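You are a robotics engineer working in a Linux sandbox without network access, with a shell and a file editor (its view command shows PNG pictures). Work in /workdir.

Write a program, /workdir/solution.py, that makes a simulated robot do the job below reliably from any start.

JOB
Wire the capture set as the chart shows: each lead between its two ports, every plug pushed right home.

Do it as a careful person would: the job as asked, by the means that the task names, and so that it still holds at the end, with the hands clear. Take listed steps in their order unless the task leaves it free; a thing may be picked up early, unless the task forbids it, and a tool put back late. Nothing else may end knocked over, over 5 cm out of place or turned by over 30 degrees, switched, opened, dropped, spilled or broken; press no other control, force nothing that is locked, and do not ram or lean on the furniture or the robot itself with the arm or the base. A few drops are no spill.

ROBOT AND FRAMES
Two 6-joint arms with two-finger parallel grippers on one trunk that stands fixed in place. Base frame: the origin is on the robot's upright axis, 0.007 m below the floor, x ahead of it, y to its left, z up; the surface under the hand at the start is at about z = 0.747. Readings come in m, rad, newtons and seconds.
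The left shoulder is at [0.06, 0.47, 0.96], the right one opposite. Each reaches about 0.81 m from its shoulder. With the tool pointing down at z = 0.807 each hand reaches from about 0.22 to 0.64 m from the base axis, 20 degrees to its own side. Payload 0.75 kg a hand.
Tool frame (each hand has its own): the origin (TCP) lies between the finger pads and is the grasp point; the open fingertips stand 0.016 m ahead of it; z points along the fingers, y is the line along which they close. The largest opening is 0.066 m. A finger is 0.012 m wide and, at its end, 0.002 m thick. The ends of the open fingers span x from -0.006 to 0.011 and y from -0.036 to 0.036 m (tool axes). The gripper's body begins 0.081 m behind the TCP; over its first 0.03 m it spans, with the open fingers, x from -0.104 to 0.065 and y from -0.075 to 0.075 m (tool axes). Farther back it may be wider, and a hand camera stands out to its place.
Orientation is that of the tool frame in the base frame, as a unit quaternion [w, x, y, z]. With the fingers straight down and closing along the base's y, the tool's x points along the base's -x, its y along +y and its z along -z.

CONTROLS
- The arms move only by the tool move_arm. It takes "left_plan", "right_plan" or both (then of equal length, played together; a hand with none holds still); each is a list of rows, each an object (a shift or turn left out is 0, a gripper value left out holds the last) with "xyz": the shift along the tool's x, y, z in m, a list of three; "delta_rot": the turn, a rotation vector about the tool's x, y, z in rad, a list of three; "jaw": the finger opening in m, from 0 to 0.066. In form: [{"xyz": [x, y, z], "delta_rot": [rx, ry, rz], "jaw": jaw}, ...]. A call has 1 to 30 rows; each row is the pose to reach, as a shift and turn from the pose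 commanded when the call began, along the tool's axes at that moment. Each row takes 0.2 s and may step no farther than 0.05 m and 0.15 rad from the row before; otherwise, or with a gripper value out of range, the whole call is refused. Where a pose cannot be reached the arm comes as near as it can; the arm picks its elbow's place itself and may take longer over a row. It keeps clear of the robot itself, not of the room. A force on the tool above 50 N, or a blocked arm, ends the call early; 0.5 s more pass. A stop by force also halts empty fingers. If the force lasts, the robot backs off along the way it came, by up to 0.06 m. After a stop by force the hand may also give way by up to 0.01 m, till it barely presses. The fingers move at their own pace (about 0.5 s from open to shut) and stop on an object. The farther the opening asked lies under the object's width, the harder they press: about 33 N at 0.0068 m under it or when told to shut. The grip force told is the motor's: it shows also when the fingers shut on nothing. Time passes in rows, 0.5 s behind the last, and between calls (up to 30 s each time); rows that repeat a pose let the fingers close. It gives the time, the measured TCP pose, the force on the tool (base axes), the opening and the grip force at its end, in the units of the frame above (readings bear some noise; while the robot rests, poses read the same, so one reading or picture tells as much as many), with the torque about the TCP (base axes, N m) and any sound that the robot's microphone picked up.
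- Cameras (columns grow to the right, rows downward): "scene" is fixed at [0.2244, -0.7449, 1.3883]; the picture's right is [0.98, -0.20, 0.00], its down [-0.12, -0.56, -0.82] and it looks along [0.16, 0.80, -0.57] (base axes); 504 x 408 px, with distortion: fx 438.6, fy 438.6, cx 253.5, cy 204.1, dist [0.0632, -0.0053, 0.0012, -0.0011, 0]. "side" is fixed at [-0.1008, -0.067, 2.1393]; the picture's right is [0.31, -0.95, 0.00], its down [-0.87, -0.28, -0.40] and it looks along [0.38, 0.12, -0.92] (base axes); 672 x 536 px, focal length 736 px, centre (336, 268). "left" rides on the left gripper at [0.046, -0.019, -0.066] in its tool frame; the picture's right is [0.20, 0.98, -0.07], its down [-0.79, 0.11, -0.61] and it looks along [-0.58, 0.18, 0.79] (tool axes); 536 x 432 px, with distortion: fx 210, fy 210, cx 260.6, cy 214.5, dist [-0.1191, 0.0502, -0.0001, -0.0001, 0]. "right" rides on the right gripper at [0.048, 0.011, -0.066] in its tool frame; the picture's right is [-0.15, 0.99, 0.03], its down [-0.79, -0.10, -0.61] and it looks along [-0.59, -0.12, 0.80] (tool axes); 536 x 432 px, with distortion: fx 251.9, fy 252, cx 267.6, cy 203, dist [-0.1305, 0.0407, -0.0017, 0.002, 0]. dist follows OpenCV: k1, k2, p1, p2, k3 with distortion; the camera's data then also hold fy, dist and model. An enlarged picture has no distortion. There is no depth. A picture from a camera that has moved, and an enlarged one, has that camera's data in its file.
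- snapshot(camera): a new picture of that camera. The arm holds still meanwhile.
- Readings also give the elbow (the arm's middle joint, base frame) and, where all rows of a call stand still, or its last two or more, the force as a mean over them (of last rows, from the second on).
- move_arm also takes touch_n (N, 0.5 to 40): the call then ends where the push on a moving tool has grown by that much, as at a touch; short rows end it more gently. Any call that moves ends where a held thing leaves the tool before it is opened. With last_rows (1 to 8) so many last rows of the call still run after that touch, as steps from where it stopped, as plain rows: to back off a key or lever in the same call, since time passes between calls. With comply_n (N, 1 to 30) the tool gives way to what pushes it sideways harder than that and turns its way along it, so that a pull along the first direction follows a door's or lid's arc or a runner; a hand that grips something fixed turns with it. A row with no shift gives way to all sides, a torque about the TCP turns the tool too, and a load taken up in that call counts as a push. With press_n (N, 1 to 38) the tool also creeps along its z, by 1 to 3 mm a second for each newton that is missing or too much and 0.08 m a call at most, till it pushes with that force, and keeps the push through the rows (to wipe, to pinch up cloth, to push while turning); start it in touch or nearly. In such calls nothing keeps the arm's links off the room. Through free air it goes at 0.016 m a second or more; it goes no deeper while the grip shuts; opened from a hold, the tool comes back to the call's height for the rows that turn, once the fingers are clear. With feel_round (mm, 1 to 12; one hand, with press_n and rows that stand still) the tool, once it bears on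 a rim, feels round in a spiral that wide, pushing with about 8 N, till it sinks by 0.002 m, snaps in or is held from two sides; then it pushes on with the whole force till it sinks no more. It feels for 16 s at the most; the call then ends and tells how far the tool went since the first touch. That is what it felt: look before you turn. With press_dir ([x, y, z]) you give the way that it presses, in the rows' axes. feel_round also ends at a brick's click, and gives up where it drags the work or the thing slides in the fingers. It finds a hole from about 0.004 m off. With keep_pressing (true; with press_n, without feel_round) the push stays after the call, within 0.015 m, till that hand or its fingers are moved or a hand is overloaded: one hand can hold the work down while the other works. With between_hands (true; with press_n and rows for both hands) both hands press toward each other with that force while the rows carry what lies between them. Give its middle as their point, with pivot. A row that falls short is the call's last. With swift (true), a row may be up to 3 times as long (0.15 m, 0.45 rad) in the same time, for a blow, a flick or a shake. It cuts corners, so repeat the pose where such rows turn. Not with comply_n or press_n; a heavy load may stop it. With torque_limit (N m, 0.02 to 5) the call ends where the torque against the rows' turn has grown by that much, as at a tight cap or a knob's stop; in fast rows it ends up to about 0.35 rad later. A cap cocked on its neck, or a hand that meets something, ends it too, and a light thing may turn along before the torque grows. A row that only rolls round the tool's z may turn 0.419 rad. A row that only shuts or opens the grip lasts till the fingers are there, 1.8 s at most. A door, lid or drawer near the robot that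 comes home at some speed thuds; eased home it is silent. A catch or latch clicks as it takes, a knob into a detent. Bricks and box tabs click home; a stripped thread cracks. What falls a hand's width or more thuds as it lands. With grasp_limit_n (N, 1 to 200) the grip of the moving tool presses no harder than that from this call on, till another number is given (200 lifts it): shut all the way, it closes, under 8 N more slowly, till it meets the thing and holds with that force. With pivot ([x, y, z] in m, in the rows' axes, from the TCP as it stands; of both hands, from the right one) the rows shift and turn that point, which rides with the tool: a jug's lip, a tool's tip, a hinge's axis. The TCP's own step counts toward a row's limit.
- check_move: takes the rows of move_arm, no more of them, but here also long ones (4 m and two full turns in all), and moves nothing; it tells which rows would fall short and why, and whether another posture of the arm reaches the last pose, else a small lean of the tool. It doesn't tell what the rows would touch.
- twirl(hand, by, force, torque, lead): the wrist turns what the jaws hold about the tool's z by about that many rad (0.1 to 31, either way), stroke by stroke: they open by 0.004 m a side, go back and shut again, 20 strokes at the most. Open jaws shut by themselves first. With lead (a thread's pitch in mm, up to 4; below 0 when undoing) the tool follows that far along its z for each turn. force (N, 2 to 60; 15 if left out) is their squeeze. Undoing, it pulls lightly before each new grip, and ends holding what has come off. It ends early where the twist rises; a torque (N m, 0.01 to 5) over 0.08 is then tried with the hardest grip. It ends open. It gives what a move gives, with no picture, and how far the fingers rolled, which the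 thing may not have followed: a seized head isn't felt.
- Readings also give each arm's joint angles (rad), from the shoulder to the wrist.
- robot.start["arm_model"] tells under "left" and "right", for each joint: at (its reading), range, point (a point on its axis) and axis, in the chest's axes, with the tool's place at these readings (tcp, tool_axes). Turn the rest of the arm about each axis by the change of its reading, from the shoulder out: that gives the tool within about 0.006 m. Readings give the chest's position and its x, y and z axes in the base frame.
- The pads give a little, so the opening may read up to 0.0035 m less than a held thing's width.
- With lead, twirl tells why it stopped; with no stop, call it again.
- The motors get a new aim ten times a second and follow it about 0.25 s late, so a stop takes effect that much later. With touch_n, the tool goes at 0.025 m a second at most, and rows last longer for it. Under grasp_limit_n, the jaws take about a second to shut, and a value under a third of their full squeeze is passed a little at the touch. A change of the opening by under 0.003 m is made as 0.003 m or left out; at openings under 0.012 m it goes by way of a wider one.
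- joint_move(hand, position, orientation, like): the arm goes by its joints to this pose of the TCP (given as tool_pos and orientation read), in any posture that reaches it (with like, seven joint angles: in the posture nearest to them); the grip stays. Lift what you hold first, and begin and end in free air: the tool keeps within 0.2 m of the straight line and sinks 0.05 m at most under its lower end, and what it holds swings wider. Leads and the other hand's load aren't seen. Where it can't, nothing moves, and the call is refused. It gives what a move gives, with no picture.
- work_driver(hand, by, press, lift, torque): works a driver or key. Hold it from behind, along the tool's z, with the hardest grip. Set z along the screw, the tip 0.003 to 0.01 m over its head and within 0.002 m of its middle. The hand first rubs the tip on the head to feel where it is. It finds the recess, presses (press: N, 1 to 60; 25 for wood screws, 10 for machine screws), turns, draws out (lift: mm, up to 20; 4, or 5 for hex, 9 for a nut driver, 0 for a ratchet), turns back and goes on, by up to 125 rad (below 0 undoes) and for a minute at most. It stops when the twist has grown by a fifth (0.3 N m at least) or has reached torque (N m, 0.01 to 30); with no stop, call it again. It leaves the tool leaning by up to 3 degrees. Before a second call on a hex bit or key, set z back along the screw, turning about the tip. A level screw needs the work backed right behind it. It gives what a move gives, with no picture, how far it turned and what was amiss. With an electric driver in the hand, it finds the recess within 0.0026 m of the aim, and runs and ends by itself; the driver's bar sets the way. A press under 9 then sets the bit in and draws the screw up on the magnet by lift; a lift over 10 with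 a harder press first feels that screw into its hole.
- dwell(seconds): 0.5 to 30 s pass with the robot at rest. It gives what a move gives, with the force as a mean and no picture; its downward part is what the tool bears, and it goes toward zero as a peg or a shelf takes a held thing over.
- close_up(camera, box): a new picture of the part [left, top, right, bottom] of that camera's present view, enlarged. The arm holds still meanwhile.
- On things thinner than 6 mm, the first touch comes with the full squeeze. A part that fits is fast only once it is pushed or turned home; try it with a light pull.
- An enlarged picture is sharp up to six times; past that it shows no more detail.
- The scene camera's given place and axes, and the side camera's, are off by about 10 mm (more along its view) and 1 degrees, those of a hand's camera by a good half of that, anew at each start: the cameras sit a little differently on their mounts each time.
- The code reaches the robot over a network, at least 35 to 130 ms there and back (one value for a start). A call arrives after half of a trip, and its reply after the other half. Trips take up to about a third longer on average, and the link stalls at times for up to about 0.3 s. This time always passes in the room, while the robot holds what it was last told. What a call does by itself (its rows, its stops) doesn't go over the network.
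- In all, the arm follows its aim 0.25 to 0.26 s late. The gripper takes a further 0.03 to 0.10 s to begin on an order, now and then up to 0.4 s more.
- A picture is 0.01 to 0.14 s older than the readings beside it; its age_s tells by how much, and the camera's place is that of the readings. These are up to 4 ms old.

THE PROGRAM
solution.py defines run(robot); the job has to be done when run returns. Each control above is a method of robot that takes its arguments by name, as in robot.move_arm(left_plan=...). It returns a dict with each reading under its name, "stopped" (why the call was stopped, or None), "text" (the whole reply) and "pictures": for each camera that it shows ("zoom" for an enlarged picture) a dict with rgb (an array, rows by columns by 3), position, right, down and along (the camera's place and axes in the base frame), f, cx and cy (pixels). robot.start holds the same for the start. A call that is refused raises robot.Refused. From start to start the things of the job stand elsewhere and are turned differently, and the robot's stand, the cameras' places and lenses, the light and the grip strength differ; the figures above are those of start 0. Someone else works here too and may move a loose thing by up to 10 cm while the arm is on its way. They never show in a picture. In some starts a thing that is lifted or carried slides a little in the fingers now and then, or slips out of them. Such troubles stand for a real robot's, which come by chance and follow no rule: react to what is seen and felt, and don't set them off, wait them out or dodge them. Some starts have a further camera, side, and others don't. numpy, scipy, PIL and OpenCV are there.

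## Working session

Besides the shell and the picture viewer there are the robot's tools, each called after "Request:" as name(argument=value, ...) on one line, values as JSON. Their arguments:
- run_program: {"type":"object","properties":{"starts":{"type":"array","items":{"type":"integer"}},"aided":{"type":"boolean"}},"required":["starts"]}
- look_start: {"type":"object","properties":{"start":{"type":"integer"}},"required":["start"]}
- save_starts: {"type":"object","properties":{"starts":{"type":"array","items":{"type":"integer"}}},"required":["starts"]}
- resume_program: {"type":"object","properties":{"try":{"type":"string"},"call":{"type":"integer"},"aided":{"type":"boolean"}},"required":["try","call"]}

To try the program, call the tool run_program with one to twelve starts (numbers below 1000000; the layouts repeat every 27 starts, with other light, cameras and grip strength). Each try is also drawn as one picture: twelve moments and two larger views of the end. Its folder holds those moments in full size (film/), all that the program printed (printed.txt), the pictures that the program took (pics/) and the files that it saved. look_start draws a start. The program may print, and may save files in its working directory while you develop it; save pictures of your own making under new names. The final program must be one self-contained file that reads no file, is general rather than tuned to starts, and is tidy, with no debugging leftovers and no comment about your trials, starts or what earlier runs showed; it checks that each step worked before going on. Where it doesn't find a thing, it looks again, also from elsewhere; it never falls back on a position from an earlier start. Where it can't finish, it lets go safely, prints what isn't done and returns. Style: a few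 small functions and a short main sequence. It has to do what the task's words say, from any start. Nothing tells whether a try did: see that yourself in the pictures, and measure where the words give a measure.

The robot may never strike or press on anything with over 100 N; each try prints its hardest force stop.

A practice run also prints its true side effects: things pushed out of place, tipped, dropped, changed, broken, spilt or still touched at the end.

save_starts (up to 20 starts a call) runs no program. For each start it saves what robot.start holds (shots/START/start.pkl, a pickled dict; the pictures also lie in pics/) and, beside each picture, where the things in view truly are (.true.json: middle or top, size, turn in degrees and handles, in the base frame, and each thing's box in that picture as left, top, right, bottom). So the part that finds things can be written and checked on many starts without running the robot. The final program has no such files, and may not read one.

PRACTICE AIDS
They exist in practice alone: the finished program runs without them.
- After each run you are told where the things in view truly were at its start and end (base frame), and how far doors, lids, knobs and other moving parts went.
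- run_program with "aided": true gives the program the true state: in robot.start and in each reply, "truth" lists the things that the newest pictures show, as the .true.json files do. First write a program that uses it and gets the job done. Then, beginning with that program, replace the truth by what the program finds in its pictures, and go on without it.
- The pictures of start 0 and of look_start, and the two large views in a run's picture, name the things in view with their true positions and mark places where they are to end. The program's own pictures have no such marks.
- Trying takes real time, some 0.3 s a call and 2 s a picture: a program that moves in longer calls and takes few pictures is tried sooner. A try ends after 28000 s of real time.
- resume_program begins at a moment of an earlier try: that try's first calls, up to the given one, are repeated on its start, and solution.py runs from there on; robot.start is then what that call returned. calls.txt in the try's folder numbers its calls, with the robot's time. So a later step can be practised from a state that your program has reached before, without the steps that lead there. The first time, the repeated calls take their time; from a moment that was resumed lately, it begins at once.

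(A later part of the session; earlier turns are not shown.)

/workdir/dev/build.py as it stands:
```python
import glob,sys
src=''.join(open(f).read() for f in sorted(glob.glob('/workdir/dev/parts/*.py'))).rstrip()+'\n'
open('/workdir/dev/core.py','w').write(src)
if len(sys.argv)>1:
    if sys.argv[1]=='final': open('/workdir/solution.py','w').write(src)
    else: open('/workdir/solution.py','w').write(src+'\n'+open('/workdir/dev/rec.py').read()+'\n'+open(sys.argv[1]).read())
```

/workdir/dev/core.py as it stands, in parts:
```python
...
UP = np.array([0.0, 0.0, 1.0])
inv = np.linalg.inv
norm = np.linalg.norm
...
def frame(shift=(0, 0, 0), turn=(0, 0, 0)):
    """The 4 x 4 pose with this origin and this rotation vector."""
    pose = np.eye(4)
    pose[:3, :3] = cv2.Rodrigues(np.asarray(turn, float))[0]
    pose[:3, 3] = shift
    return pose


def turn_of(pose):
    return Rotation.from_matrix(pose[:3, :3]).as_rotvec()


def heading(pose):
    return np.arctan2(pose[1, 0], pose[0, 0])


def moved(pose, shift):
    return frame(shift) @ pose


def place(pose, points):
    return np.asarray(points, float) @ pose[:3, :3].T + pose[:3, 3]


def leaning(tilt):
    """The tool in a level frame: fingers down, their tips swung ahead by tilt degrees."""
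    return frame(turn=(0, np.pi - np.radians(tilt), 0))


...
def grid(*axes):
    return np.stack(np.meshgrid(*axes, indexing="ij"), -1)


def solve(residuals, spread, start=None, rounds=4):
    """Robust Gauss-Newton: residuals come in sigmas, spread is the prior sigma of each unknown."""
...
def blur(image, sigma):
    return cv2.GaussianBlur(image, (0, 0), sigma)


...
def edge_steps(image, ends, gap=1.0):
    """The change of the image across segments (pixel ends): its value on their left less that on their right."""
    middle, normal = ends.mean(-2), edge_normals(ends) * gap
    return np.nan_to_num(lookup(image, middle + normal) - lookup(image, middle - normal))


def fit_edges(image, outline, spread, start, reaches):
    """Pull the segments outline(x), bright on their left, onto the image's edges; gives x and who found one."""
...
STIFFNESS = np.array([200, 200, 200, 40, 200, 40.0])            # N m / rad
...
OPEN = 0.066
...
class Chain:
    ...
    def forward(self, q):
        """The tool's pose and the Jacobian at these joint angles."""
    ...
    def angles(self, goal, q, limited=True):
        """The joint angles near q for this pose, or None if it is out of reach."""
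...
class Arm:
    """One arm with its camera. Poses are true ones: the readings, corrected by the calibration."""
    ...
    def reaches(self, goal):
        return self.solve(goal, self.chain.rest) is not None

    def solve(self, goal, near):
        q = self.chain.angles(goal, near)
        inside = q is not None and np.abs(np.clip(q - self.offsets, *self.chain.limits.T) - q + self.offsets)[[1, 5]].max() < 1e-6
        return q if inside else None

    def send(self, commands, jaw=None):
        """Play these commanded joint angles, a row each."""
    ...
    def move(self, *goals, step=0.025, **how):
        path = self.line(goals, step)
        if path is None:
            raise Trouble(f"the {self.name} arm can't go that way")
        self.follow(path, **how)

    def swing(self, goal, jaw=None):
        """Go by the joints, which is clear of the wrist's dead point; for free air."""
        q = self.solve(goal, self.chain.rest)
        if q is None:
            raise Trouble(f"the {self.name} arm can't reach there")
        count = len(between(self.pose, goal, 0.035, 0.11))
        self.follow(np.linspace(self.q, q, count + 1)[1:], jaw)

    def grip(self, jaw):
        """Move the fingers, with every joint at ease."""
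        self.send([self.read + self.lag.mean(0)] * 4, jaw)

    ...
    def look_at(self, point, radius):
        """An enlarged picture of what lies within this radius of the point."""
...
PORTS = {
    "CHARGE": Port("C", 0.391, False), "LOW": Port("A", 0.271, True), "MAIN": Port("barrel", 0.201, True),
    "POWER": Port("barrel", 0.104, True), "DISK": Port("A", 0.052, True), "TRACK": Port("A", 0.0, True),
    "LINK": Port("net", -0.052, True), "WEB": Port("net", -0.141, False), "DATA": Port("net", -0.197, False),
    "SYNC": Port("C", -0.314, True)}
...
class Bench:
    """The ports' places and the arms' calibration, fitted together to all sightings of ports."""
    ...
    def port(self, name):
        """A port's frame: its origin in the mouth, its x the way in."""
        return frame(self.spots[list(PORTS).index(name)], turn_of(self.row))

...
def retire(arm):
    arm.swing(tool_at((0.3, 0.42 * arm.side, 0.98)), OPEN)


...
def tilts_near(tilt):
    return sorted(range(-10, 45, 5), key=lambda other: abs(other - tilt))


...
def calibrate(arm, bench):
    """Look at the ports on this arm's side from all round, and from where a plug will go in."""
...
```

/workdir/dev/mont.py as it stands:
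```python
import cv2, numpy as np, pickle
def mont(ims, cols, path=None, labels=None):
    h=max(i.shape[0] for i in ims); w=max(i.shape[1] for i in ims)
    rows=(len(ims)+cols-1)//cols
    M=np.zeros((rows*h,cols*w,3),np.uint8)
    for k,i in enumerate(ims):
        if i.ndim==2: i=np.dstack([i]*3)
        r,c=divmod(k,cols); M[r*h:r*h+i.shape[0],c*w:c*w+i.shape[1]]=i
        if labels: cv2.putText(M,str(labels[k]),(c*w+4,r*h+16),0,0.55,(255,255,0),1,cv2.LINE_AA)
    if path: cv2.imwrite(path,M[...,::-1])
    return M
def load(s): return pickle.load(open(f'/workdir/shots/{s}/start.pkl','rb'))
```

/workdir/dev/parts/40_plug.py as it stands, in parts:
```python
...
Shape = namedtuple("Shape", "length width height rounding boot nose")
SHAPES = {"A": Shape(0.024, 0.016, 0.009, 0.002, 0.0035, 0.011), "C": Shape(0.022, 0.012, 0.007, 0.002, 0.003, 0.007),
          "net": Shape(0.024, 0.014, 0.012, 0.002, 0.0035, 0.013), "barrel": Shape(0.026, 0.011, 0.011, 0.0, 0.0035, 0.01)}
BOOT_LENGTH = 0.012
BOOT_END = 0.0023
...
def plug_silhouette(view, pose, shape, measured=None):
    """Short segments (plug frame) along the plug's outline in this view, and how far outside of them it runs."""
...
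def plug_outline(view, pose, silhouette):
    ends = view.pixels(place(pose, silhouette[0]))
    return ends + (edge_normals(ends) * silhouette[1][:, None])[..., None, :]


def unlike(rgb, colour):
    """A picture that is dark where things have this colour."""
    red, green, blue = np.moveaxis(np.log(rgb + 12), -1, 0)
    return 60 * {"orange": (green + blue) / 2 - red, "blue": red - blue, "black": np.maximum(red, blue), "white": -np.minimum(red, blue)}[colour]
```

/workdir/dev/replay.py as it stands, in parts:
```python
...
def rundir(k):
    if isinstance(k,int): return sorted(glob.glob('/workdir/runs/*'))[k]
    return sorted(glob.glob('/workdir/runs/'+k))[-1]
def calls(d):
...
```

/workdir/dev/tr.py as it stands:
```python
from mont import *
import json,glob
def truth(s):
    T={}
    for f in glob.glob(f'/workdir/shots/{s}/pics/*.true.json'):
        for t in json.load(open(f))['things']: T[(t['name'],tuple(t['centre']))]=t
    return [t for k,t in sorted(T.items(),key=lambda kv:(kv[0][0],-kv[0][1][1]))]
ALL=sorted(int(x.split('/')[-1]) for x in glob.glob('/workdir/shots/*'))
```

View /workdir/view/a.png

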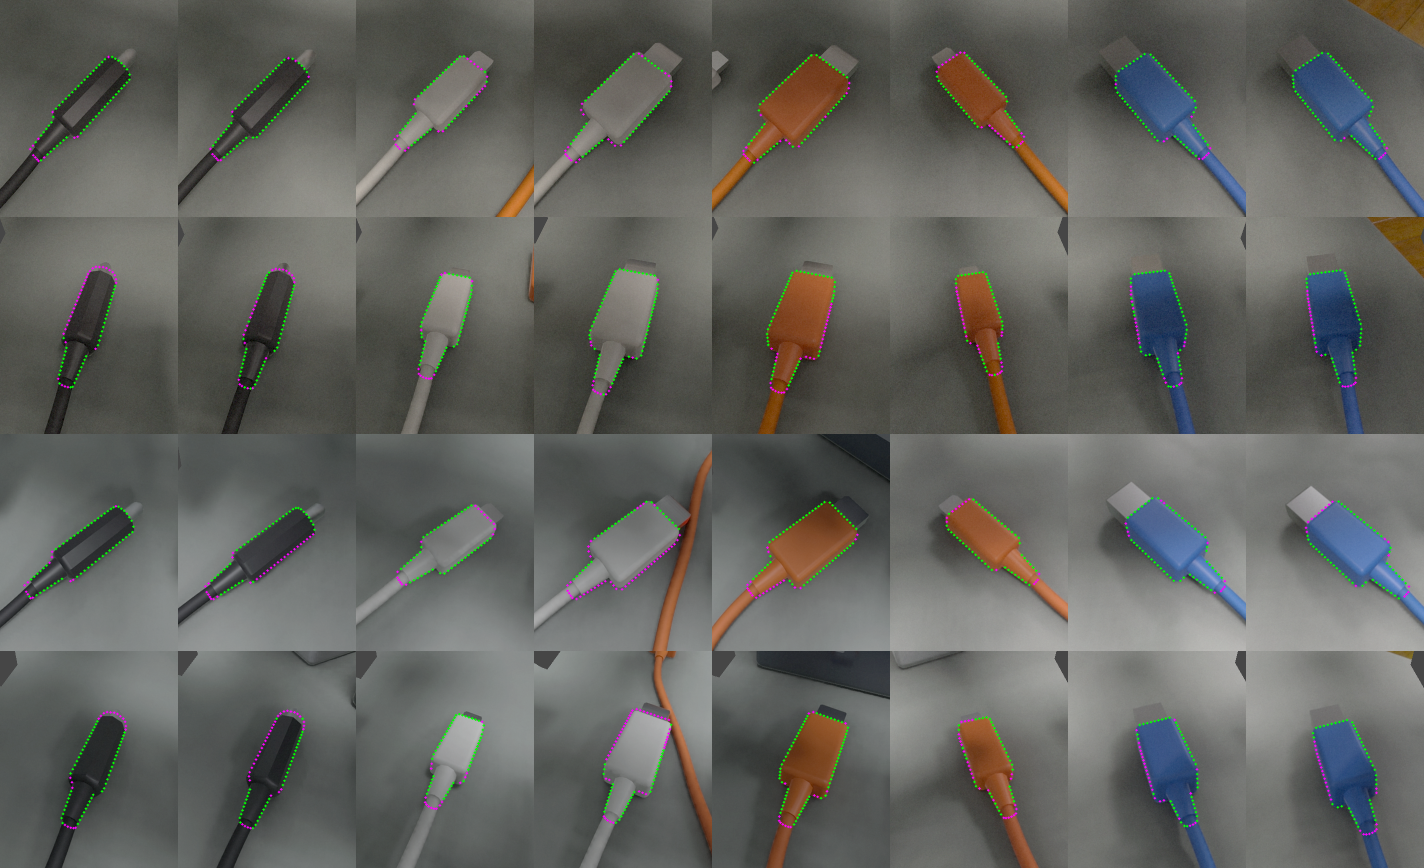

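```bash
cd /workdir/dev && python3 - <<'E'
from tr import *
import collections
C=collections.Counter()
for s in range(27):
    for t in truth(s):
        if 'plug' in t['name']: C[(t['name'],tuple(t['size']))]+=1
print(sorted(C.items()))
p='/workdir/dev/parts/40_plug.py'; s=open(p).read()
a=s.index('SHAPES = '); b=s.index('BOOT_LENGTH')
s=s[:a]+'''SHAPES = {"A": Shape(0.027, 0.0165, 0.009, 0.001, 0.0037, 0.009), "C": Shape(0.0235, 0.012, 0.008, 0.001, 0.0037, 0.0065),
          "net": Shape(0.025, 0.0145, 0.0127, 0.001, 0.0037, 0.012), "barrel": Shape(0.027, 0.0107, 0.0107, 0.0, 0.0037, 0.009)}
'''+s[b:]
s+='''def fit_plug(views, pose, colour, shape, reach):
    """The pose of a plug that fits close views of it best, sought within reach of a guess, and the share that fits."""
    images = [blur(unlike(view.rgb, colour), 1.2) for view in views]
    middle = frame((-shape.length / 2, 0, 0))
    shifts = grid(*[np.arange(-reach, reach, 0.0007)] * 2, [-0.002, 0, 0.002, 0.004]).reshape(-1, 3)
    scores = 0
    for view, image in zip(views, images):
        segments, radii = plug_silhouette(view, pose, shape)
        ends = plug_outline(view, np.eye(4), (place(pose, segments) + shifts[:, None, None], radii))
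        scores = scores + np.tanh(edge_steps(image, ends, 5) / 12).mean(1)
    pose = moved(pose, shifts[scores.argmax()])
    silhouettes = [plug_silhouette(view, pose, shape) for view in views]

    def posed(x):
        return pose @ middle @ frame(x[:3], x[3:6]) @ inv(middle)

    def outline(x):
        return np.concatenate([plug_outline(view, posed(x), silhouettes[k]) + x[6 + 2 * k:8 + 2 * k] + [0, k * len(images[0])]
                               for k, view in enumerate(views)])

    spread = [0.003, 0.003, 0.002, 0.01, 0.01, 0.1] + [2.0] * (2 * len(views))
    x, seen = fit_edges(np.vstack(images), outline, spread, np.zeros(len(spread)), (12, 6, 4))
    return posed(x), seen.mean()


'''
open(p,'w').write(s)
E
cat > rec.py <<'E'
import pickle, time
np.set_printoptions(precision=1,suppress=True,linewidth=200)
_log=[]
def log(*a):
    if not _log: _log.append(open('log.txt','w'))
    print(*a,file=_log[0],flush=True)
class Rec:
    """dev only: records every call"""
    def __init__(s,robot):
        s._r=robot; s.start=robot.start; s.Refused=robot.Refused; s.f=open('calls.pkl','wb'); pickle.dump(robot.start,s.f); s.n=0; s.truth=robot.start.get('truth')
    def __getattr__(s,name):
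        def call(**kw):
            r=getattr(s._r,name)(**kw); s.n+=1
            if r.get('truth') and r['pictures']: s.truth=r['truth']
            lite=dict(r); lite['pictures']={k:{a:b for a,b in p.items() if a!='rgb'} for k,p in r['pictures'].items()}
            pickle.dump((name,kw,lite),s.f); s.f.flush()
            if name not in('close_up','snapshot'):
                extra=[l for l in r['text'].split('\n') if not l.startswith(('left_','right_','chest','clock','stops so far')) and 'joints allow' not in l]
                if extra: log('   [%d]'%s.n,extra)
            return r
        return call
E
cat > exp3.py <<'E'
def hold_for(shape,tilt):
    pose=leaning(tilt); corners=place(pose,[(-0.0021,0,0.016),(0.0075,0,0.016)])
    return moved(pose,(-0.013-corners[:,0].mean(),0,-shape.height/2-corners[:,2].min()))
def lowest(a): return place(a.pose,[(-0.0021,0,0.016),(0.0075,0,0.016)])[:,2].min()
def tr_near(robot,col,c):
    P=[t for t in robot.truth if t['name']==col+' plug']
    t=min(P,key=lambda t:norm(np.array(t['centre'])-c)) if P else None
    return t and (t['centre'],t['yaw'],t['tilt'],t['foot_top_z'])
def run(robot):
    robot=Rec(robot)
    L,R=Arm(robot,'left'),Arm(robot,'right'); B=Bench([L,R])
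    retire(R)
    for a in (L,R):
        calibrate(a,B); retire(a)
    for col,name,side in (('blue','DATA',-1),('blue','LINK',1),('orange','SYNC',-1),('orange','TRACK',1),('black','POWER',-1),('black','MAIN',1),('white','CHARGE',1),('white','LOW',-1)):
      try:
        kind=PORTS[name].kind; sh=SHAPES[kind]; port=B.port(name)
        robot.snapshot(camera='scene')
        P=[t for t in robot.truth if t['name']==col+' plug' and t['centre'][2]<B.table+0.02 and (t['size'][2]<0.044)==(kind=='C')]
        if not P: log('none',name); continue
        t=max(P,key=lambda t:t['centre'][1]*side); c=np.array(t['centre'])
        plug=frame(c,UP*np.radians(t['yaw']+90))@frame(((sh.length+0.012-sh.nose)/2,0,0))
        opts=[(a,k) for k in tilts_near(20) for a in (L,R) if k>=5 and all(a.reaches(p@hold_for(sh,k)) for p in (plug,moved(plug,UP*0.04),port,moved(port,(-0.04,0,0.01))))]
        log('==',name,t['centre'],t['yaw'],t['tilt'],opts and (opts[0][0].name,opts[0][1]))
        if not opts: continue
        a,k=opts[0]; hold=hold_for(sh,k)
        a.swing(moved(plug@hold_for(sh,k-15),UP*0.06) if a.reaches(moved(plug@hold_for(sh,k-15),UP*0.06)) else moved(plug@hold,UP*0.04))
        a.swing(moved(plug@hold,UP*0.025)); v=a.look_at(c,0.035)
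        plug,ok=fit_plug([v],frame([*plug[:2,3],B.table+sh.height/2],turn_of(plug)),col,sh,0.014)
        plug=frame([*plug[:2,3],B.table+sh.height/2],UP*heading(plug))
        a.move(moved(plug@hold,UP*0.02),jaw=sh.width+0.016,step=0.004)
        a.move(moved(plug@hold,UP*0.004),step=0.004)
        for dz in (0.002,0,-0.002,-0.004,-0.006,-0.008,-0.01):
            z=lowest(a); a.move(moved(plug@hold,UP*dz),step=0.004); log(' down',dz*1000,round((lowest(a)-B.table)*1000,1),a.force)
            if lowest(a)-B.table-dz>0.003 and z-lowest(a)<0.0005: break
        a.send([a.chain.angles(a.command,a.read,False)]*4,0.0)
        rel=inv(plug)@a.pose@inv(hold); log(' gripped',a.width,round(ok,2),rel[:3,3]*1000,turn_of(rel)*1000,a.force,robot.n)
        hold=frame((rel[0,3],0,0))@hold_for(sh,k-np.degrees(turn_of(rel)[1]))
        a.look_at(c,0.03); log(' truth',tr_near(robot,col,c))
        a.move(moved(a.pose,UP*0.03),step=0.01)
        a.swing(port@frame((-sh.nose-0.03,0,0.005))@hold)
        def tip(): 
            e=inv(port)@a.pose@inv(hold)@frame((sh.nose,0,0)); return np.r_[e[:3,3],turn_of(e)]
        bias=np.zeros(6)
        def goal(d): return port@frame(bias[:3]+[d,0,0],bias[3:])@frame((-sh.nose,0,0))@hold
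        for it in range(5):
            a.move(goal(-0.022),step=0.008); a.move(goal(-0.003),step=0.004); e=tip(); log(' aim',e*1000,a.force)
            if norm(e[1:3])<0.0004 and abs(e[0]+0.003)<0.0015: break
            if it<4: bias-=(e-[-0.003,0,0,0,0,0])*(1 if it==0 else 0.7)
        a.look_at(port[:3,3],0.04); log(' truth',tr_near(robot,col,port[:3,3]),robot.n)
        def drive(d,F):
            q=a.solve(goal(d),a.q); way=np.sign(q-a.solve(goal(d-0.01),q))
            a.send([q-a.offsets+a.lag.mean(0)+way*(a.lag[1]-a.lag[0])/2+a.chain.forward(q)[1][:3].T@port[:3,0]*F/STIFFNESS]*2)
            log(' in',round(d*1000,1),F,tip()*1000,a.force,a.width)
        for d in np.arange(-0.001,sh.nose+0.001,0.002): drive(d,0)
        for F in (5,10,15,20,25,30):
            drive(sh.nose,F)
            if tip()[0]<0.001 and F>=10: break
        a.look_at(port[:3,3],0.04); log(' truth',tr_near(robot,col,port[:3,3]))
        a.grip(0.0); a.grip(0.04); a.grip(OPEN); a.look_at(place(port,(-0.015,0,0)),0.03); log(' truth',tr_near(robot,col,port[:3,3]),tip()*1000)
        a.move(moved(a.pose,(-0.005,0,0.03)),step=0.01); a.look_at(place(port,(-0.015,0,0)),0.03)
        retire(a)
      except Trouble as e:
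        log('trouble',e); a.grip(OPEN); retire(a)
E
python3 build.py exp3.py
```

```text
[(('black plug', (0.012, 0.012, 0.048)), 54), (('blue plug', (0.015, 0.013, 0.049)), 54), (('orange plug', (0.012, 0.008, 0.04)), 4), (('orange plug', (0.012, 0.009, 0.04)), 4), (('orange plug', (0.012, 0.009, 0.041)), 2), (('orange plug', (0.013, 0.009, 0.041)), 5), (('orange plug', (0.013, 0.009, 0.042)), 12), (('orange plug', (0.017, 0.01, 0.047)), 27), (('white plug', (0.012, 0.008, 0.04)), 4), (('white plug', (0.012, 0.009, 0.04)), 4), (('white plug', (0.012, 0.009, 0.041)), 2), (('white plug', (0.013, 0.009, 0.041)), 5), (('white plug', (0.013, 0.009, 0.042)), 12), (('white plug', (0.017, 0.01, 0.047)), 27)]
```

Request:
run_program(starts=[0], aided=true)

```text
start 0: the program ran to its end; ended at 475 s after 377 calls; force stops 2, the hardest at 50 N; side effects: none; picture: runs/011_start0/film.png
truly, at the start (base frame, m): black lead middle [0.34, 0.405, 0.749]; black plug middle [0.444, 0.443, 0.753], turned -99.0 degrees; black plug middle [0.426, 0.335, 0.753], turned -99.0 degrees; white lead middle [0.298, 0.177, 0.748]; white plug middle [0.396, 0.231, 0.751], turned -92.0 degrees; white plug middle [0.391, 0.112, 0.752], turned -94.0 degrees; orange lead middle [0.301, 0.094, 0.749]; orange plug middle [0.422, 0.194, 0.752], turned -93.0 degrees; orange plug middle [0.398, -0.024, 0.751], turned -96.0 degrees; blue lead middle [0.355, -0.248, 0.749]; blue plug middle [0.464, -0.209, 0.753], turned -101.0 degrees; blue plug middle [0.44, -0.327, 0.753], turned -101.0 degrees; wiring chart middle [0.737, 0.354, 0.915], turned -89.0 degrees
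truly, at the end (base frame, m): black lead middle [0.472, 0.345, 0.761]; black plug middle [0.52, 0.235, 0.778], turned -92.0 degrees; black plug middle [0.505, 0.368, 0.753], turned -126.0 degrees; white lead middle [0.427, 0.364, 0.762]; white plug middle [0.521, 0.425, 0.777], turned -89.0 degrees; white plug middle [0.521, 0.304, 0.778], turned -89.0 degrees; orange lead middle [0.429, -0.145, 0.756]; orange plug middle [0.509, 0.026, 0.753], turned -62.0 degrees; orange plug middle [0.535, -0.28, 0.777], turned -90.0 degrees; blue lead middle [0.445, -0.067, 0.755]; blue plug middle [0.445, -0.095, 0.754], turned -153.0 degrees; blue plug middle [0.533, -0.163, 0.779], turned -91.0 degrees; wiring chart middle [0.737, 0.354, 0.915], turned -89.0 degrees
```

```bash
cd /workdir/runs && cat $(ls -d * | tail -1)/log.txt | head -130
```

```text
== DATA [0.44, -0.327, 0.753] -101.0 90 ('right', 20)
 down 2.0 2.3 [-3.9 -1.5  1.8]
 down 0 1.1 [1.4 0.8 2.6]
 down -2.0 1.0 [-1.  -0.1  7.8]
 down -4.0 0.8 [-5.3 -0.6 14.8]
 gripped 0.0138 0.72 [ 1.6 -1.1  0.6] [-2.1 -6.7 -1.1] [-6.7 -4.1 20.5] 91
 truth ([0.44, -0.328, 0.753], -102.0, 90, [0.747, 0.76])
 aim [-4.2  2.9 -0.9  2.6 -0.2  6.2] [-6.3 -5.   0.4]
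 aim [-2.2 -0.5 -0.7 -1.6  1.6 -4.8] [-6.9 -5.4  1.9]
 aim [-3.3 -0.7  0.7 -2.6 -2.3  1.2] [-6.8 -4.2  1.1]
 aim [-2.7 -2.1 -0.6 -0.2  6.  -2.5] [-6.  -4.7  2.1]
 aim [-3.2 -0.   3.2  2.6 -8.2 -3.9] [-7.  -4.9  1. ]
 truth ([0.52, -0.164, 0.781], -89.0, 90, [0.774, 0.788]) 105
 in -1.0 0 [-1.   0.1  1.   0.4 -4.3 -4.4] [-7.1 -4.8  0.5] 0.0138
 in 1.0 0 [-0.6  0.3  0.8  0.4 -4.3 -4.5] [-7.1 -6.   0.8] 0.0138
 in 3.0 0 [ 1.   0.5  1.   0.2 -2.4 -4.6] [-10.6  -7.2   2.1] 0.0138
 in 5.0 0 [ 2.   0.9  0.9 -1.5 -0.6 -7.1] [-10.9  -6.7   1.4] 0.0138
 in 7.0 0 [ 4.4  0.8  0.8 -0.1  1.4 -5. ] [-14.1  -8.2   4. ] 0.0138
 in 9.0 0 [ 5.4  0.9  0.7  0.9  5.7 -0.9] [-18.1  -8.9   7.2] 0.0138
 in 11.0 0 [ 6.5  0.8  0.8  0.8  5.7 -1. ] [-18.3 -10.4   6.6] 0.0138
 in 13.0 0 [ 6.5  0.9  0.7 -1.3  9.6 -1.5] [-21.9 -10.7   9.1] 0.0138
   [114] ['heard: snap']
 in 12.0 5 [ 9.2  1.   0.9 -3.3  7.5 -2. ] [-15.   -5.6   4.6] 0.0138
 in 12.0 10 [10.4  1.   0.7 -2.5  5.7  4.3] [-18.4  -3.7   0.9] 0.0138
 in 12.0 15 [10.6  1.2  0.6 -8.3  3.6  3.2] [-26.7  -7.2   1.6] 0.0138
 in 12.0 20 [ 10.7   1.2   0.6 -10.3   3.5   2.8] [-37.6 -10.1   2.5] 0.0138
 in 12.0 25 [ 10.7   1.3   0.6 -10.3   3.5   2.8] [-36.7  -6.1   1. ] 0.0138
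   [119] ['stopped in row 2 (right hand): the force on the tool passed its limit at 50 N (the readings are from after the stop); the commanded pose is now the measured one']
trouble the right arm stopped: stopped in row 2 (right hand): the force on the tool passed its limit at 50 N (the readings are from after the stop); the commanded pose is now the measured one
== LINK [0.468, -0.198, 0.753] -170.0 90 ('right', 25)
 down 2.0 5.1 [0.9 0.8 1.9]
 gripped 0.0138 0.47 [0.2 2.8 5.2] [13.1 -9.3  8.6] [-1.1 -0.8  2.8] 129
 truth ([0.47, -0.198, 0.753], -169.0, 90, [0.747, 0.76])
 aim [ -3.6   2.1   0.3 -12.6 -11.5  11.5] [-9.6 -9.6  0.6]
 aim [-4.6 -1.8 -0.   6.3  5.1 -8.5] [ -8.4 -10.3   1.2]
 aim [-2.9  0.8  0.5  8.6  7.  -2.2] [-11.  -11.2   2.9]
 aim [-3.6 -0.7 -1.2  1.5  3.2  2.6] [-9.9 -9.3  1.9]
 aim [-2.2  0.5  1.3  1.  -1.3 -4. ] [-11.5 -10.9   3.8]
 truth ([0.519, -0.018, 0.775], -89.0, 94, [0.767, 0.783]) 143
 in -1.0 0 [-2.   0.6  1.3 -2.1  4.7 -9.3] [-17.4 -16.4   7.1] 0.0138
 in 1.0 0 [ -2.2   0.8   1.2  -3.6   8.6 -12. ] [-21.5 -19.1   7.6] 0.0138
 in 3.0 0 [ -2.1   0.8   1.1  -5.3  14.7 -14.8] [-24.9 -22.2   8.8] 0.0138
 in 5.0 0 [ -2.    0.9   1.1  -5.3  14.7 -14.8] [-26.2 -22.5  10.7] 0.0138
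 in 7.0 0 [ -1.6   1.2   0.8  -9.9  24.6 -22.8] [-33.7 -27.4  14.5] 0.0138
 in 9.0 0 [ -1.5   1.3   0.7 -11.5  30.7 -25.7] [-35.9 -29.3  15.5] 0.0138
 in 11.0 0 [ -1.5   1.3   0.7 -11.5  30.7 -25.7] [-33.  -24.3  15.8] 0.0138
   [151] ['stopped in row 2 (right hand): the force on the tool passed its limit at 50 N (the readings are from after the stop); the commanded pose is now the measured one']
trouble the right arm stopped: stopped in row 2 (right hand): the force on the tool passed its limit at 50 N (the readings are from after the stop); the commanded pose is now the measured one
== SYNC [0.394, -0.02, 0.751] -91.0 90 ('right', 20)
 down 2.0 3.6 [-5.2 -8.5  0.9]
 down 0 -0.6 [0.9 2.7 2.1]
 down -2.0 -0.5 [-2.8 -5.6  2.5]
 down -4.0 -0.7 [-0.8  3.9  9.7]
 gripped 0.0114 0.83 [ 2.1 -1.5 -0.8] [-4.3 -2.3  2.3] [-2.1  0.4 14.2] 164
 truth ([0.394, -0.021, 0.751], -92.0, 90, [0.747, 0.755])
 aim [-0.4  2.8  0.9 14.9  7.9 -0.9] [-6.5 -2.5  0.7]
 aim [-4.8 -0.8 -1.3  0.9 -4.1  3.3] [-6.7 -2.7  1.5]
 aim [-4.  -0.8 -0.2 -3.   3.9  0.2] [-7.6 -3.3  1.6]
 aim [-4.7 -0.7 -0.1 -1.3  1.6  2.7] [-7.7 -2.8  0.7]
 aim [-3.4  0.1 -0.4 -2.5  1.5 -1.7] [-6.2 -2.8  0.8]
 truth ([0.526, -0.28, 0.778], -89.0, 90, [0.773, 0.782]) 178
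 in -1.0 0 [-1.5  0.6 -0.8 -4.6  1.4 -2.2] [-6.6 -2.4  1.2] 0.0112
 in 1.0 0 [ 0.2  0.7 -1.2 -4.7  3.7 -2.3] [-8.7 -2.9  1.4] 0.0112
 in 3.0 0 [ 0.8  0.7 -1.  -4.9  5.7 -2.4] [-9.5 -3.5  2.5] 0.0112
 in 5.0 0 [ 1.6  0.6 -1.1 -6.6  7.6 -4.9] [-14.7  -3.9   5.3] 0.0112
 in 7.0 0 [ 2.6  0.3 -1.2 -6.8 11.5 -5. ] [-16.5  -5.2   7. ] 0.0112
 in 6.5 5 [ 4.2  0.1 -1.  -5.5  7.6 -0.7] [-13.7  -3.2   3.8] 0.0112
   [185] ['heard: snap']
 in 6.5 10 [ 6.1  0.2 -1.2 -5.9  5.7  1.2] [-15.6  -2.7  -0.7] 0.0112
 in 6.5 15 [ 6.6  0.3 -1.3 -8.4  7.6  2.7] [-20.3  -1.2   0.7] 0.0112
 in 6.5 20 [  6.6   0.2  -1.2 -12.7   9.5   3.9] [-29.2  -4.3  -1.4] 0.0112
 in 6.5 25 [  6.7   0.3  -1.3 -11.1   9.6   6.2] [-37.3  -6.8  -1.8] 0.0112
 in 6.5 30 [  6.7   0.3  -1.4 -13.1   9.5   5.9] [-45.6  -6.6  -3. ] 0.0112
 truth ([0.535, -0.28, 0.777], -89.0, 90, [0.773, 0.782])
 truth ([0.535, -0.28, 0.777], -89.0, 90, [0.773, 0.782]) [  3.1   6.2  -2.3  38.5  32.8 -18.1]
== TRACK [0.376, 0.098, 0.754] -9.0 82 ('left', 20)
 down 2.0 5.4 [ 2.4 -2.5  0.1]
 gripped 0.0159 0.72 [-2.2 -3.4  5.2] [-11.    3.3   1.6] [-2.1  5.2 -0.3] 205
 truth ([0.38, 0.096, 0.754], -11.0, 82, [0.745, 0.762])
 aim [-1.1 -3.1  1.7 -3.6 -2.4 -5.8] [-10.8  11.6   0.9]
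 aim [-2.5 -1.1  3.6 -2.1 -6.3  8.7] [-11.5  11.7   0.6]
 aim [ -0.6  -1.2   3.9 -12.6 -10.1  -1.4] [-9.  10.2  1.3]
 aim [-1.7 -1.7  0.9 -9.2 -0.3  3.3] [ 2.3 -4.2  1.7]
 aim [-3.4  0.   3.3  3.9 -2.4 -2.4] [-10.6  10.9   1.2]
 truth ([0.514, 0.033, 0.779], -89.0, 85, [0.772, 0.786]) 219
 in -1.0 0 [-1.4 -0.6  3.9 -0.  -6.3 -3.1] [-6.8  8.3  1. ] 0.0159
 in 1.0 0 [ 0.1 -1.2  4.9 -4.  -8.3 -3.8] [-13.9  14.2   3.2] 0.0159
 in 3.0 0 [ 0.2 -1.2  4.8 -1.9 -2.4 -3.4] [-17.7  15.8   3.7] 0.0159
 in 5.0 0 [ 0.3 -1.4  4.7  1.4  1.9  1.3] [-21.9  19.9   6.1] 0.0159
 in 7.0 0 [ 0.1 -1.4  4.6  5.   5.8  4. ] [-25.3  20.5   8.1] 0.0159
 in 9.0 0 [ 0.2 -1.5  4.5  7.   9.7  4.4] [-27.8  24.3   9. ] 0.0159
 in 9.0 5 [ 0.3 -1.5  4.3 11.  11.6  5.1] [-31.5  21.6   7.1] 0.0159
 in 9.0 10 [ 0.3 -1.5  4.2 11.  11.6  5.1] [-23.    7.    7.4] 0.0159
 truth ([0.518, 0.032, 0.781], -88.0, 84, [0.773, 0.788])
 truth ([0.509, 0.026, 0.753], -62.0, 86, [0.746, 0.759]) [  6.3  -6.7  18.  -10.1 -11.2  17.4]
== POWER [0.426, 0.335, 0.753] -99.0 90 ('left', 20)
 down 2.0 5.9 [-2.9  1.1  2.4]
trouble the left arm can't go that way
== MAIN [0.444, 0.443, 0.753] -99.0 90 ('left', 15)
 down 2.0 2.7 [ 1.9 -0.1  2.2]
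 down 0 0.3 [ 2.  -0.3  2.3]
 down -2.0 0.3 [-3.6  0.7  1.7]
 down -4.0 -0.8 [2.7 0.5 5.1]
 down -6.0 -1.0 [-11.6   1.2  12.8]
 gripped 0.0107 0.79 [ 7.4 -4.  -0.6] [  2.6 -31.4  -2.3] [-12.9  -3.7  16. ] 256
 truth ([0.443, 0.44, 0.753], -101.0, 90, [0.746, 0.759])
 aim [-1.5 -0.3  1.4 -8.  -3.1  5.3] [-7.2  4.3  1.4]
 aim [-3.3  0.7 -0.7  7.3 -1.3 -2.6] [-7.4  3.1  2.2]
 aim [-3.6  0.1 -0.8  3.1  3.  -1.2] [-7.6  2.7  0. ]
 aim [-3.3  0.3 -0.   1.8  3.  -5.4] [-7.9  4.4  2.2]
 truth ([0.51, 0.234, 0.78], -89.0, 90, [0.773, 0.786]) 268
 in -1.0 0 [-1.5 -0.9 -0.1 -2.8  3.1 -2.1] [-6.3  4.2  1.3] 0.0104
 in 1.0 0 [ 0.5  0.4 -1.2 -3.3  5.1  1.9] [-8.3  3.5  0.9] 0.0104
 in 3.0 0 [ 1.2  0.3 -1.4 -3.6  7.   3.9] [-8.4  4.9  2. ] 0.0104
 in 5.0 0 [ 2.2  0.3 -1.4 -1.6 11.   4.2] [-11.2   5.4   3.4] 0.0104
 in 7.0 0 [ 3.4  0.2 -1.3  0.5 12.9  4.5] [-14.9   7.5   4.1] 0.0104
 in 9.0 0 [ 4.3  0.2 -1.3  0.5 15.2  4.5] [-17.2   7.7   5.6] 0.0104
 in 9.0 5 [ 5.4  0.2 -1.4  4.4 12.9  5.2] [-19.1   4.6   4.3] 0.0104
 in 9.0 10 [ 6.   0.2 -1.3  9.9 10.8 -4.1] [-23.6   6.9   2.6] 0.0104
 in 9.0 15 [ 7.5  0.2 -1.3  7.6 10.9 -2.4] [-25.    5.9  -0.9] 0.0104
 in 9.0 20 [ 7.9  0.2 -1.4  9.9  8.8 -4.1] [-31.3   4.5  -2.1] 0.0104
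 in 9.0 25 [ 8.1  0.  -1.8  9.9  8.8 -4.1] [-42.9   9.2  -3. ] 0.0104
 in 9.0 30 [ 8.1  0.  -1.9  9.9  8.8 -4.1] [-45.4   8.3  -4.7] 0.0104
 truth ([0.52, 0.234, 0.779], -89.0, 90, [0.772, 0.785])
 truth ([0.52, 0.234, 0.779], -89.0, 90, [0.772, 0.785]) [ 7.9 -0.5 -1.   3.5  4.8  5.3]
== CHARGE [0.397, 0.23, 0.751] -87.0 90 ('left', 20)
 down 2.0 3.5 [-3.1  2.9  2.5]
 down 0 1.0 [-3.7  4.   2.7]
 down -2.0 0.1 [-3.8  3.2  3.5]
 down -4.0 -0.2 [-5.3  4.3  7.5]
```

```bash
cd /workdir/runs && tail -n +131 011_start0/log.txt | cut -c1-100 | grep -v down
```

```text
 gripped 0.0122 0.82 [ 2.2 -1.4 -0. ] [-0.1 -3.9 -8.9] [-4.5  4.5  7.3] 299
 truth ([0.399, 0.228, 0.751], -88.0, 90, [0.747, 0.756])
 aim [-3.8 -2.7 -0.7 -0.   1.5 -4.7] [-7.5 -0.4  0.6]
 aim [-2.9  0.1  1.  -2.7 -0.4 -1.2] [-5.9 -0.2  0.5]
 aim [-2.9  1.3  0.4  6.6 -0.6 -7.6] [-6.9 -0.3  1.7]
 aim [-1.5 -0.1  0.7 -3.5 -8.7  2.8] [-6.8  0.7  1. ]
 aim [-2.4  0.1 -0.  -1.7  3.5  5.1] [-5.7  1.1  0.2]
 truth ([0.513, 0.423, 0.78], -89.0, 89, [0.775, 0.784]) 313
 in -1.0 0 [-1.  -0.2 -0.7 -1.7  3.5  5.1] [-7.3  0.6  1.8] 0.013
 in 1.0 0 [-0.1 -0.  -2.  -2.   7.4  7.1] [-7.3 -0.1  1.7] 0.013
 in 3.0 0 [-0.1  0.1 -3.6 -1.9 15.6  7.1] [-9.5 -1.2  1.5] 0.013
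 in 5.0 0 [ 0.1  0.7 -3.3 -2.3 17.6  9.1] [-13.4  -0.6   3.5] 0.0112
 in 7.0 0 [ 1.2  0.7 -3.5 -4.9 21.6 12.7] [-16.5   0.4   4.8] 0.0112
   [319] ['heard: snap']
 in 6.5 5 [ 1.5  0.7 -3.7 -0.5 23.8 11.4] [-18.   -0.4   1.2] 0.0112
 in 6.5 10 [ 2.   0.7 -3.6 -0.5 25.8 11.4] [-19.9  -1.4   0.6] 0.0112
 in 6.5 15 [ 2.7  0.8 -4.  -2.5 23.9 11.1] [-27.7   0.9   0.2] 0.0112
 in 6.5 20 [ 2.9  0.9 -4.1  3.4 25.8 12.2] [-36.9   0.2  -0.2] 0.0112
 in 6.5 25 [ 2.9  0.9 -4.1 -2.1 27.8  9.1] [-43.8   0.7   1.7] 0.0112
 in 6.5 30 [ 2.9  0.9 -4.1 -2.1 27.8  9.1] [-44.7  -0.6   0. ] 0.0112
 truth ([0.521, 0.424, 0.778], -89.0, 86, [0.772, 0.784])
 truth ([0.521, 0.424, 0.778], -89.0, 88, [0.773, 0.783]) [  2.8   1.   -3.3 -11.3  27.9  33.7]
== LOW [0.406, 0.226, 0.752] -144.0 90 ('left', 20)
 gripped 0.0159 0.83 [ 1.3 -0.7 -0.3] [-2.1 -4.6  5.9] [-5.9  6.  15. ] 343
 truth ([0.405, 0.224, 0.752], -144.0, 90, [0.747, 0.757])
 aim [-5.5 -1.2 -0.8 -3.1  7.2 -2.7] [-7.4  2.1  1. ]
 aim [-2.1 -0.6  0.3  3.6 -0.8  4.7] [-6.8  3.1  0.5]
 aim [-1.6  0.8 -0.  -4.  -5.   1.3] [-6.3  3.4  1.6]
 aim [-2.4  1.6  0.5  0.4 -0.8  0. ] [-7.1  2.7  0.5]
 aim [-2.6  0.3  0.4  4.7 -0.8 -1.2] [-7.6  3.   1.7]
 truth ([0.512, 0.304, 0.779], -89.0, 94, [0.773, 0.786]) 357
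 in -1.0 0 [-1.5  0.1 -0.5  4.7  1.1 -1.2] [-6.8  2.8  0.6] 0.0159
 in 1.0 0 [-0.9  0.1 -1.5  8.7  7.  -0.5] [-9.9  3.4  1.4] 0.0159
 in 3.0 0 [-0.1 -0.1 -1.4  8.8  9.  -0.5] [-11.5   4.1   2.5] 0.0159
 in 5.0 0 [ 0.7  0.4 -1.5  8.8 11.3 -0.5] [-15.    4.8   4.6] 0.0159
 in 7.0 0 [ 2.4  0.2 -1.5 12.1 13.2  4.2] [-18.7   5.5   7.4] 0.0159
 in 9.0 0 [ 2.5  0.2 -1.6 12.1 17.1  4.2] [-21.4   6.4   8.7] 0.0159
 in 9.0 5 [ 4.3  0.3 -1.3 13.2 15.2 -1.7] [-16.5   3.6   3.6] 0.0159
   [365] ['heard: snap']
 in 9.0 10 [ 7.1  0.2 -1.4 13.5 11.2 -3.6] [-23.5   4.5   1. ] 0.0159
 in 9.0 15 [ 7.2  0.2 -1.4 11.2 13.2 -2. ] [-28.1   3.1   1.7] 0.0159
 in 9.0 20 [ 7.3  0.2 -1.6 13.5 13.2 -3.6] [-36.8   4.5   0.6] 0.0159
 in 9.0 25 [ 7.4  0.2 -1.6 15.1 11.2 -1.3] [-42.5   5.3  -0.4] 0.0159
 in 9.0 30 [ 7.4  0.2 -1.7 17.5 13.1 -2.9] [-46.6   5.8   0.5] 0.0159
 truth ([0.521, 0.304, 0.778], -89.0, 91, [0.773, 0.784])
 truth ([0.521, 0.304, 0.778], -89.0, 91, [0.773, 0.784]) [ 6.6  0.2 -1.3 16.9 12.1 -0.8]
```

View /workdir/runs/011_start0/film.png

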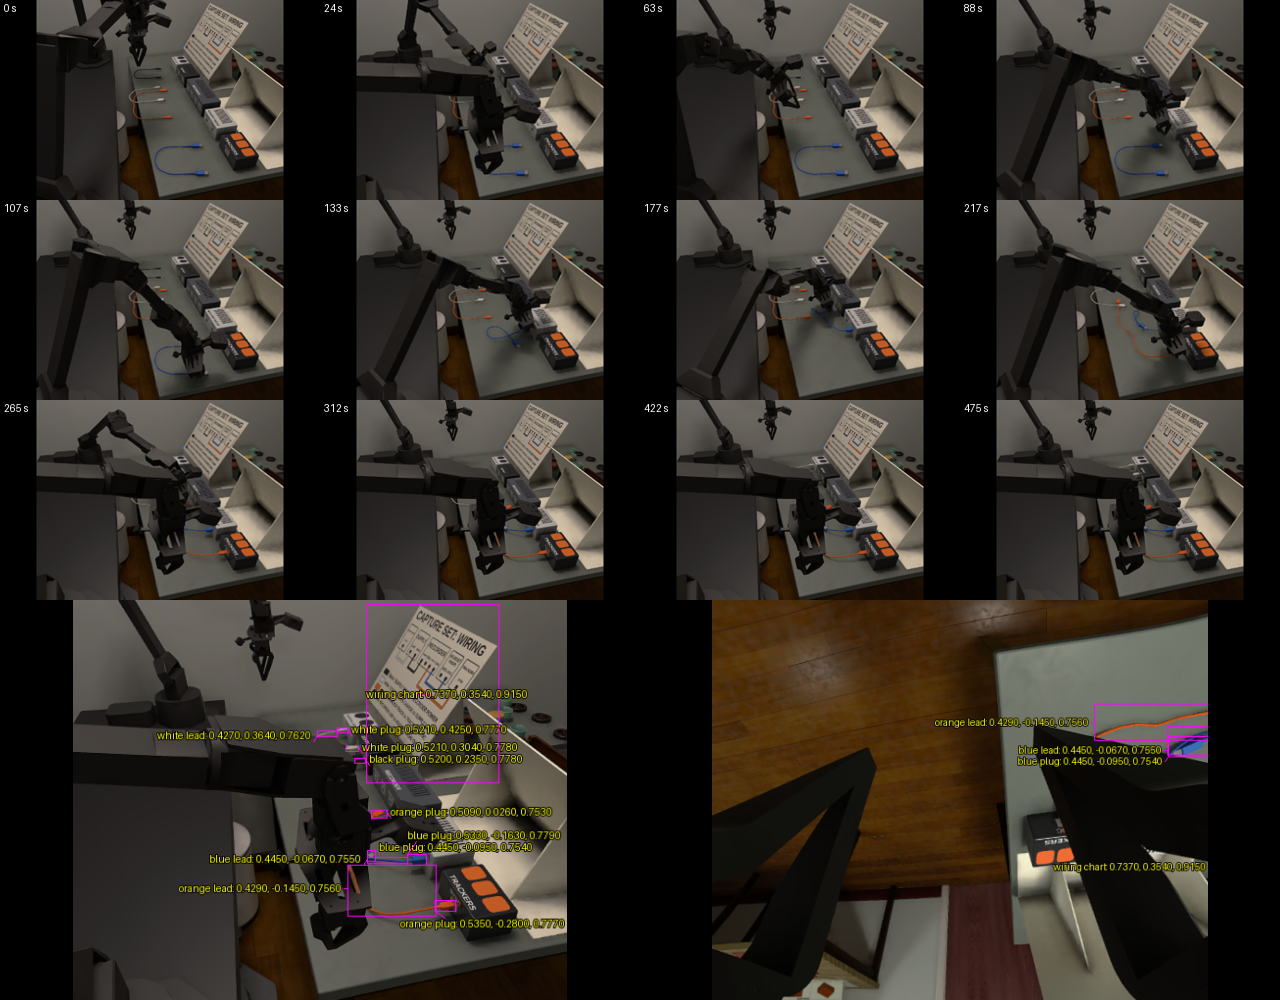

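```bash
cd /workdir/dev && cat > pv.py <<'E'
# usage: pv.py run first last [scale] [cols]
import sys
from replay import *
from mont import *
st,L=calls(rundir(sys.argv[1])); a,b=int(sys.argv[2]),int(sys.argv[3]); f=float(sys.argv[4]) if len(sys.argv)>4 else .5
ims=[];lab=[]
for n,c in enumerate(L,1):
    if a<=n<=b:
        for k,p in c[2]['pictures'].items():
            if c[0]=='snapshot' and len(sys.argv)<7: continue
            im=cv2.imread(p['file'])[...,::-1]
            if c[1]['camera'] in('left','right'): im=im[::-1,::-1]
            im=(255*(im/255)**0.65).astype('uint8')
            ims.append(cv2.resize(im,None,fx=f,fy=f,interpolation=cv2.INTER_AREA)); lab.append('%d %s'%(n,c[1]['camera'][0]))
mont(ims,int(sys.argv[5]) if len(sys.argv)>5 else int(3/f),'/workdir/view/a.png',lab); print(len(ims))
E
python3 pv.py 011_start0 82 400 .5 6
```

```text
37
```

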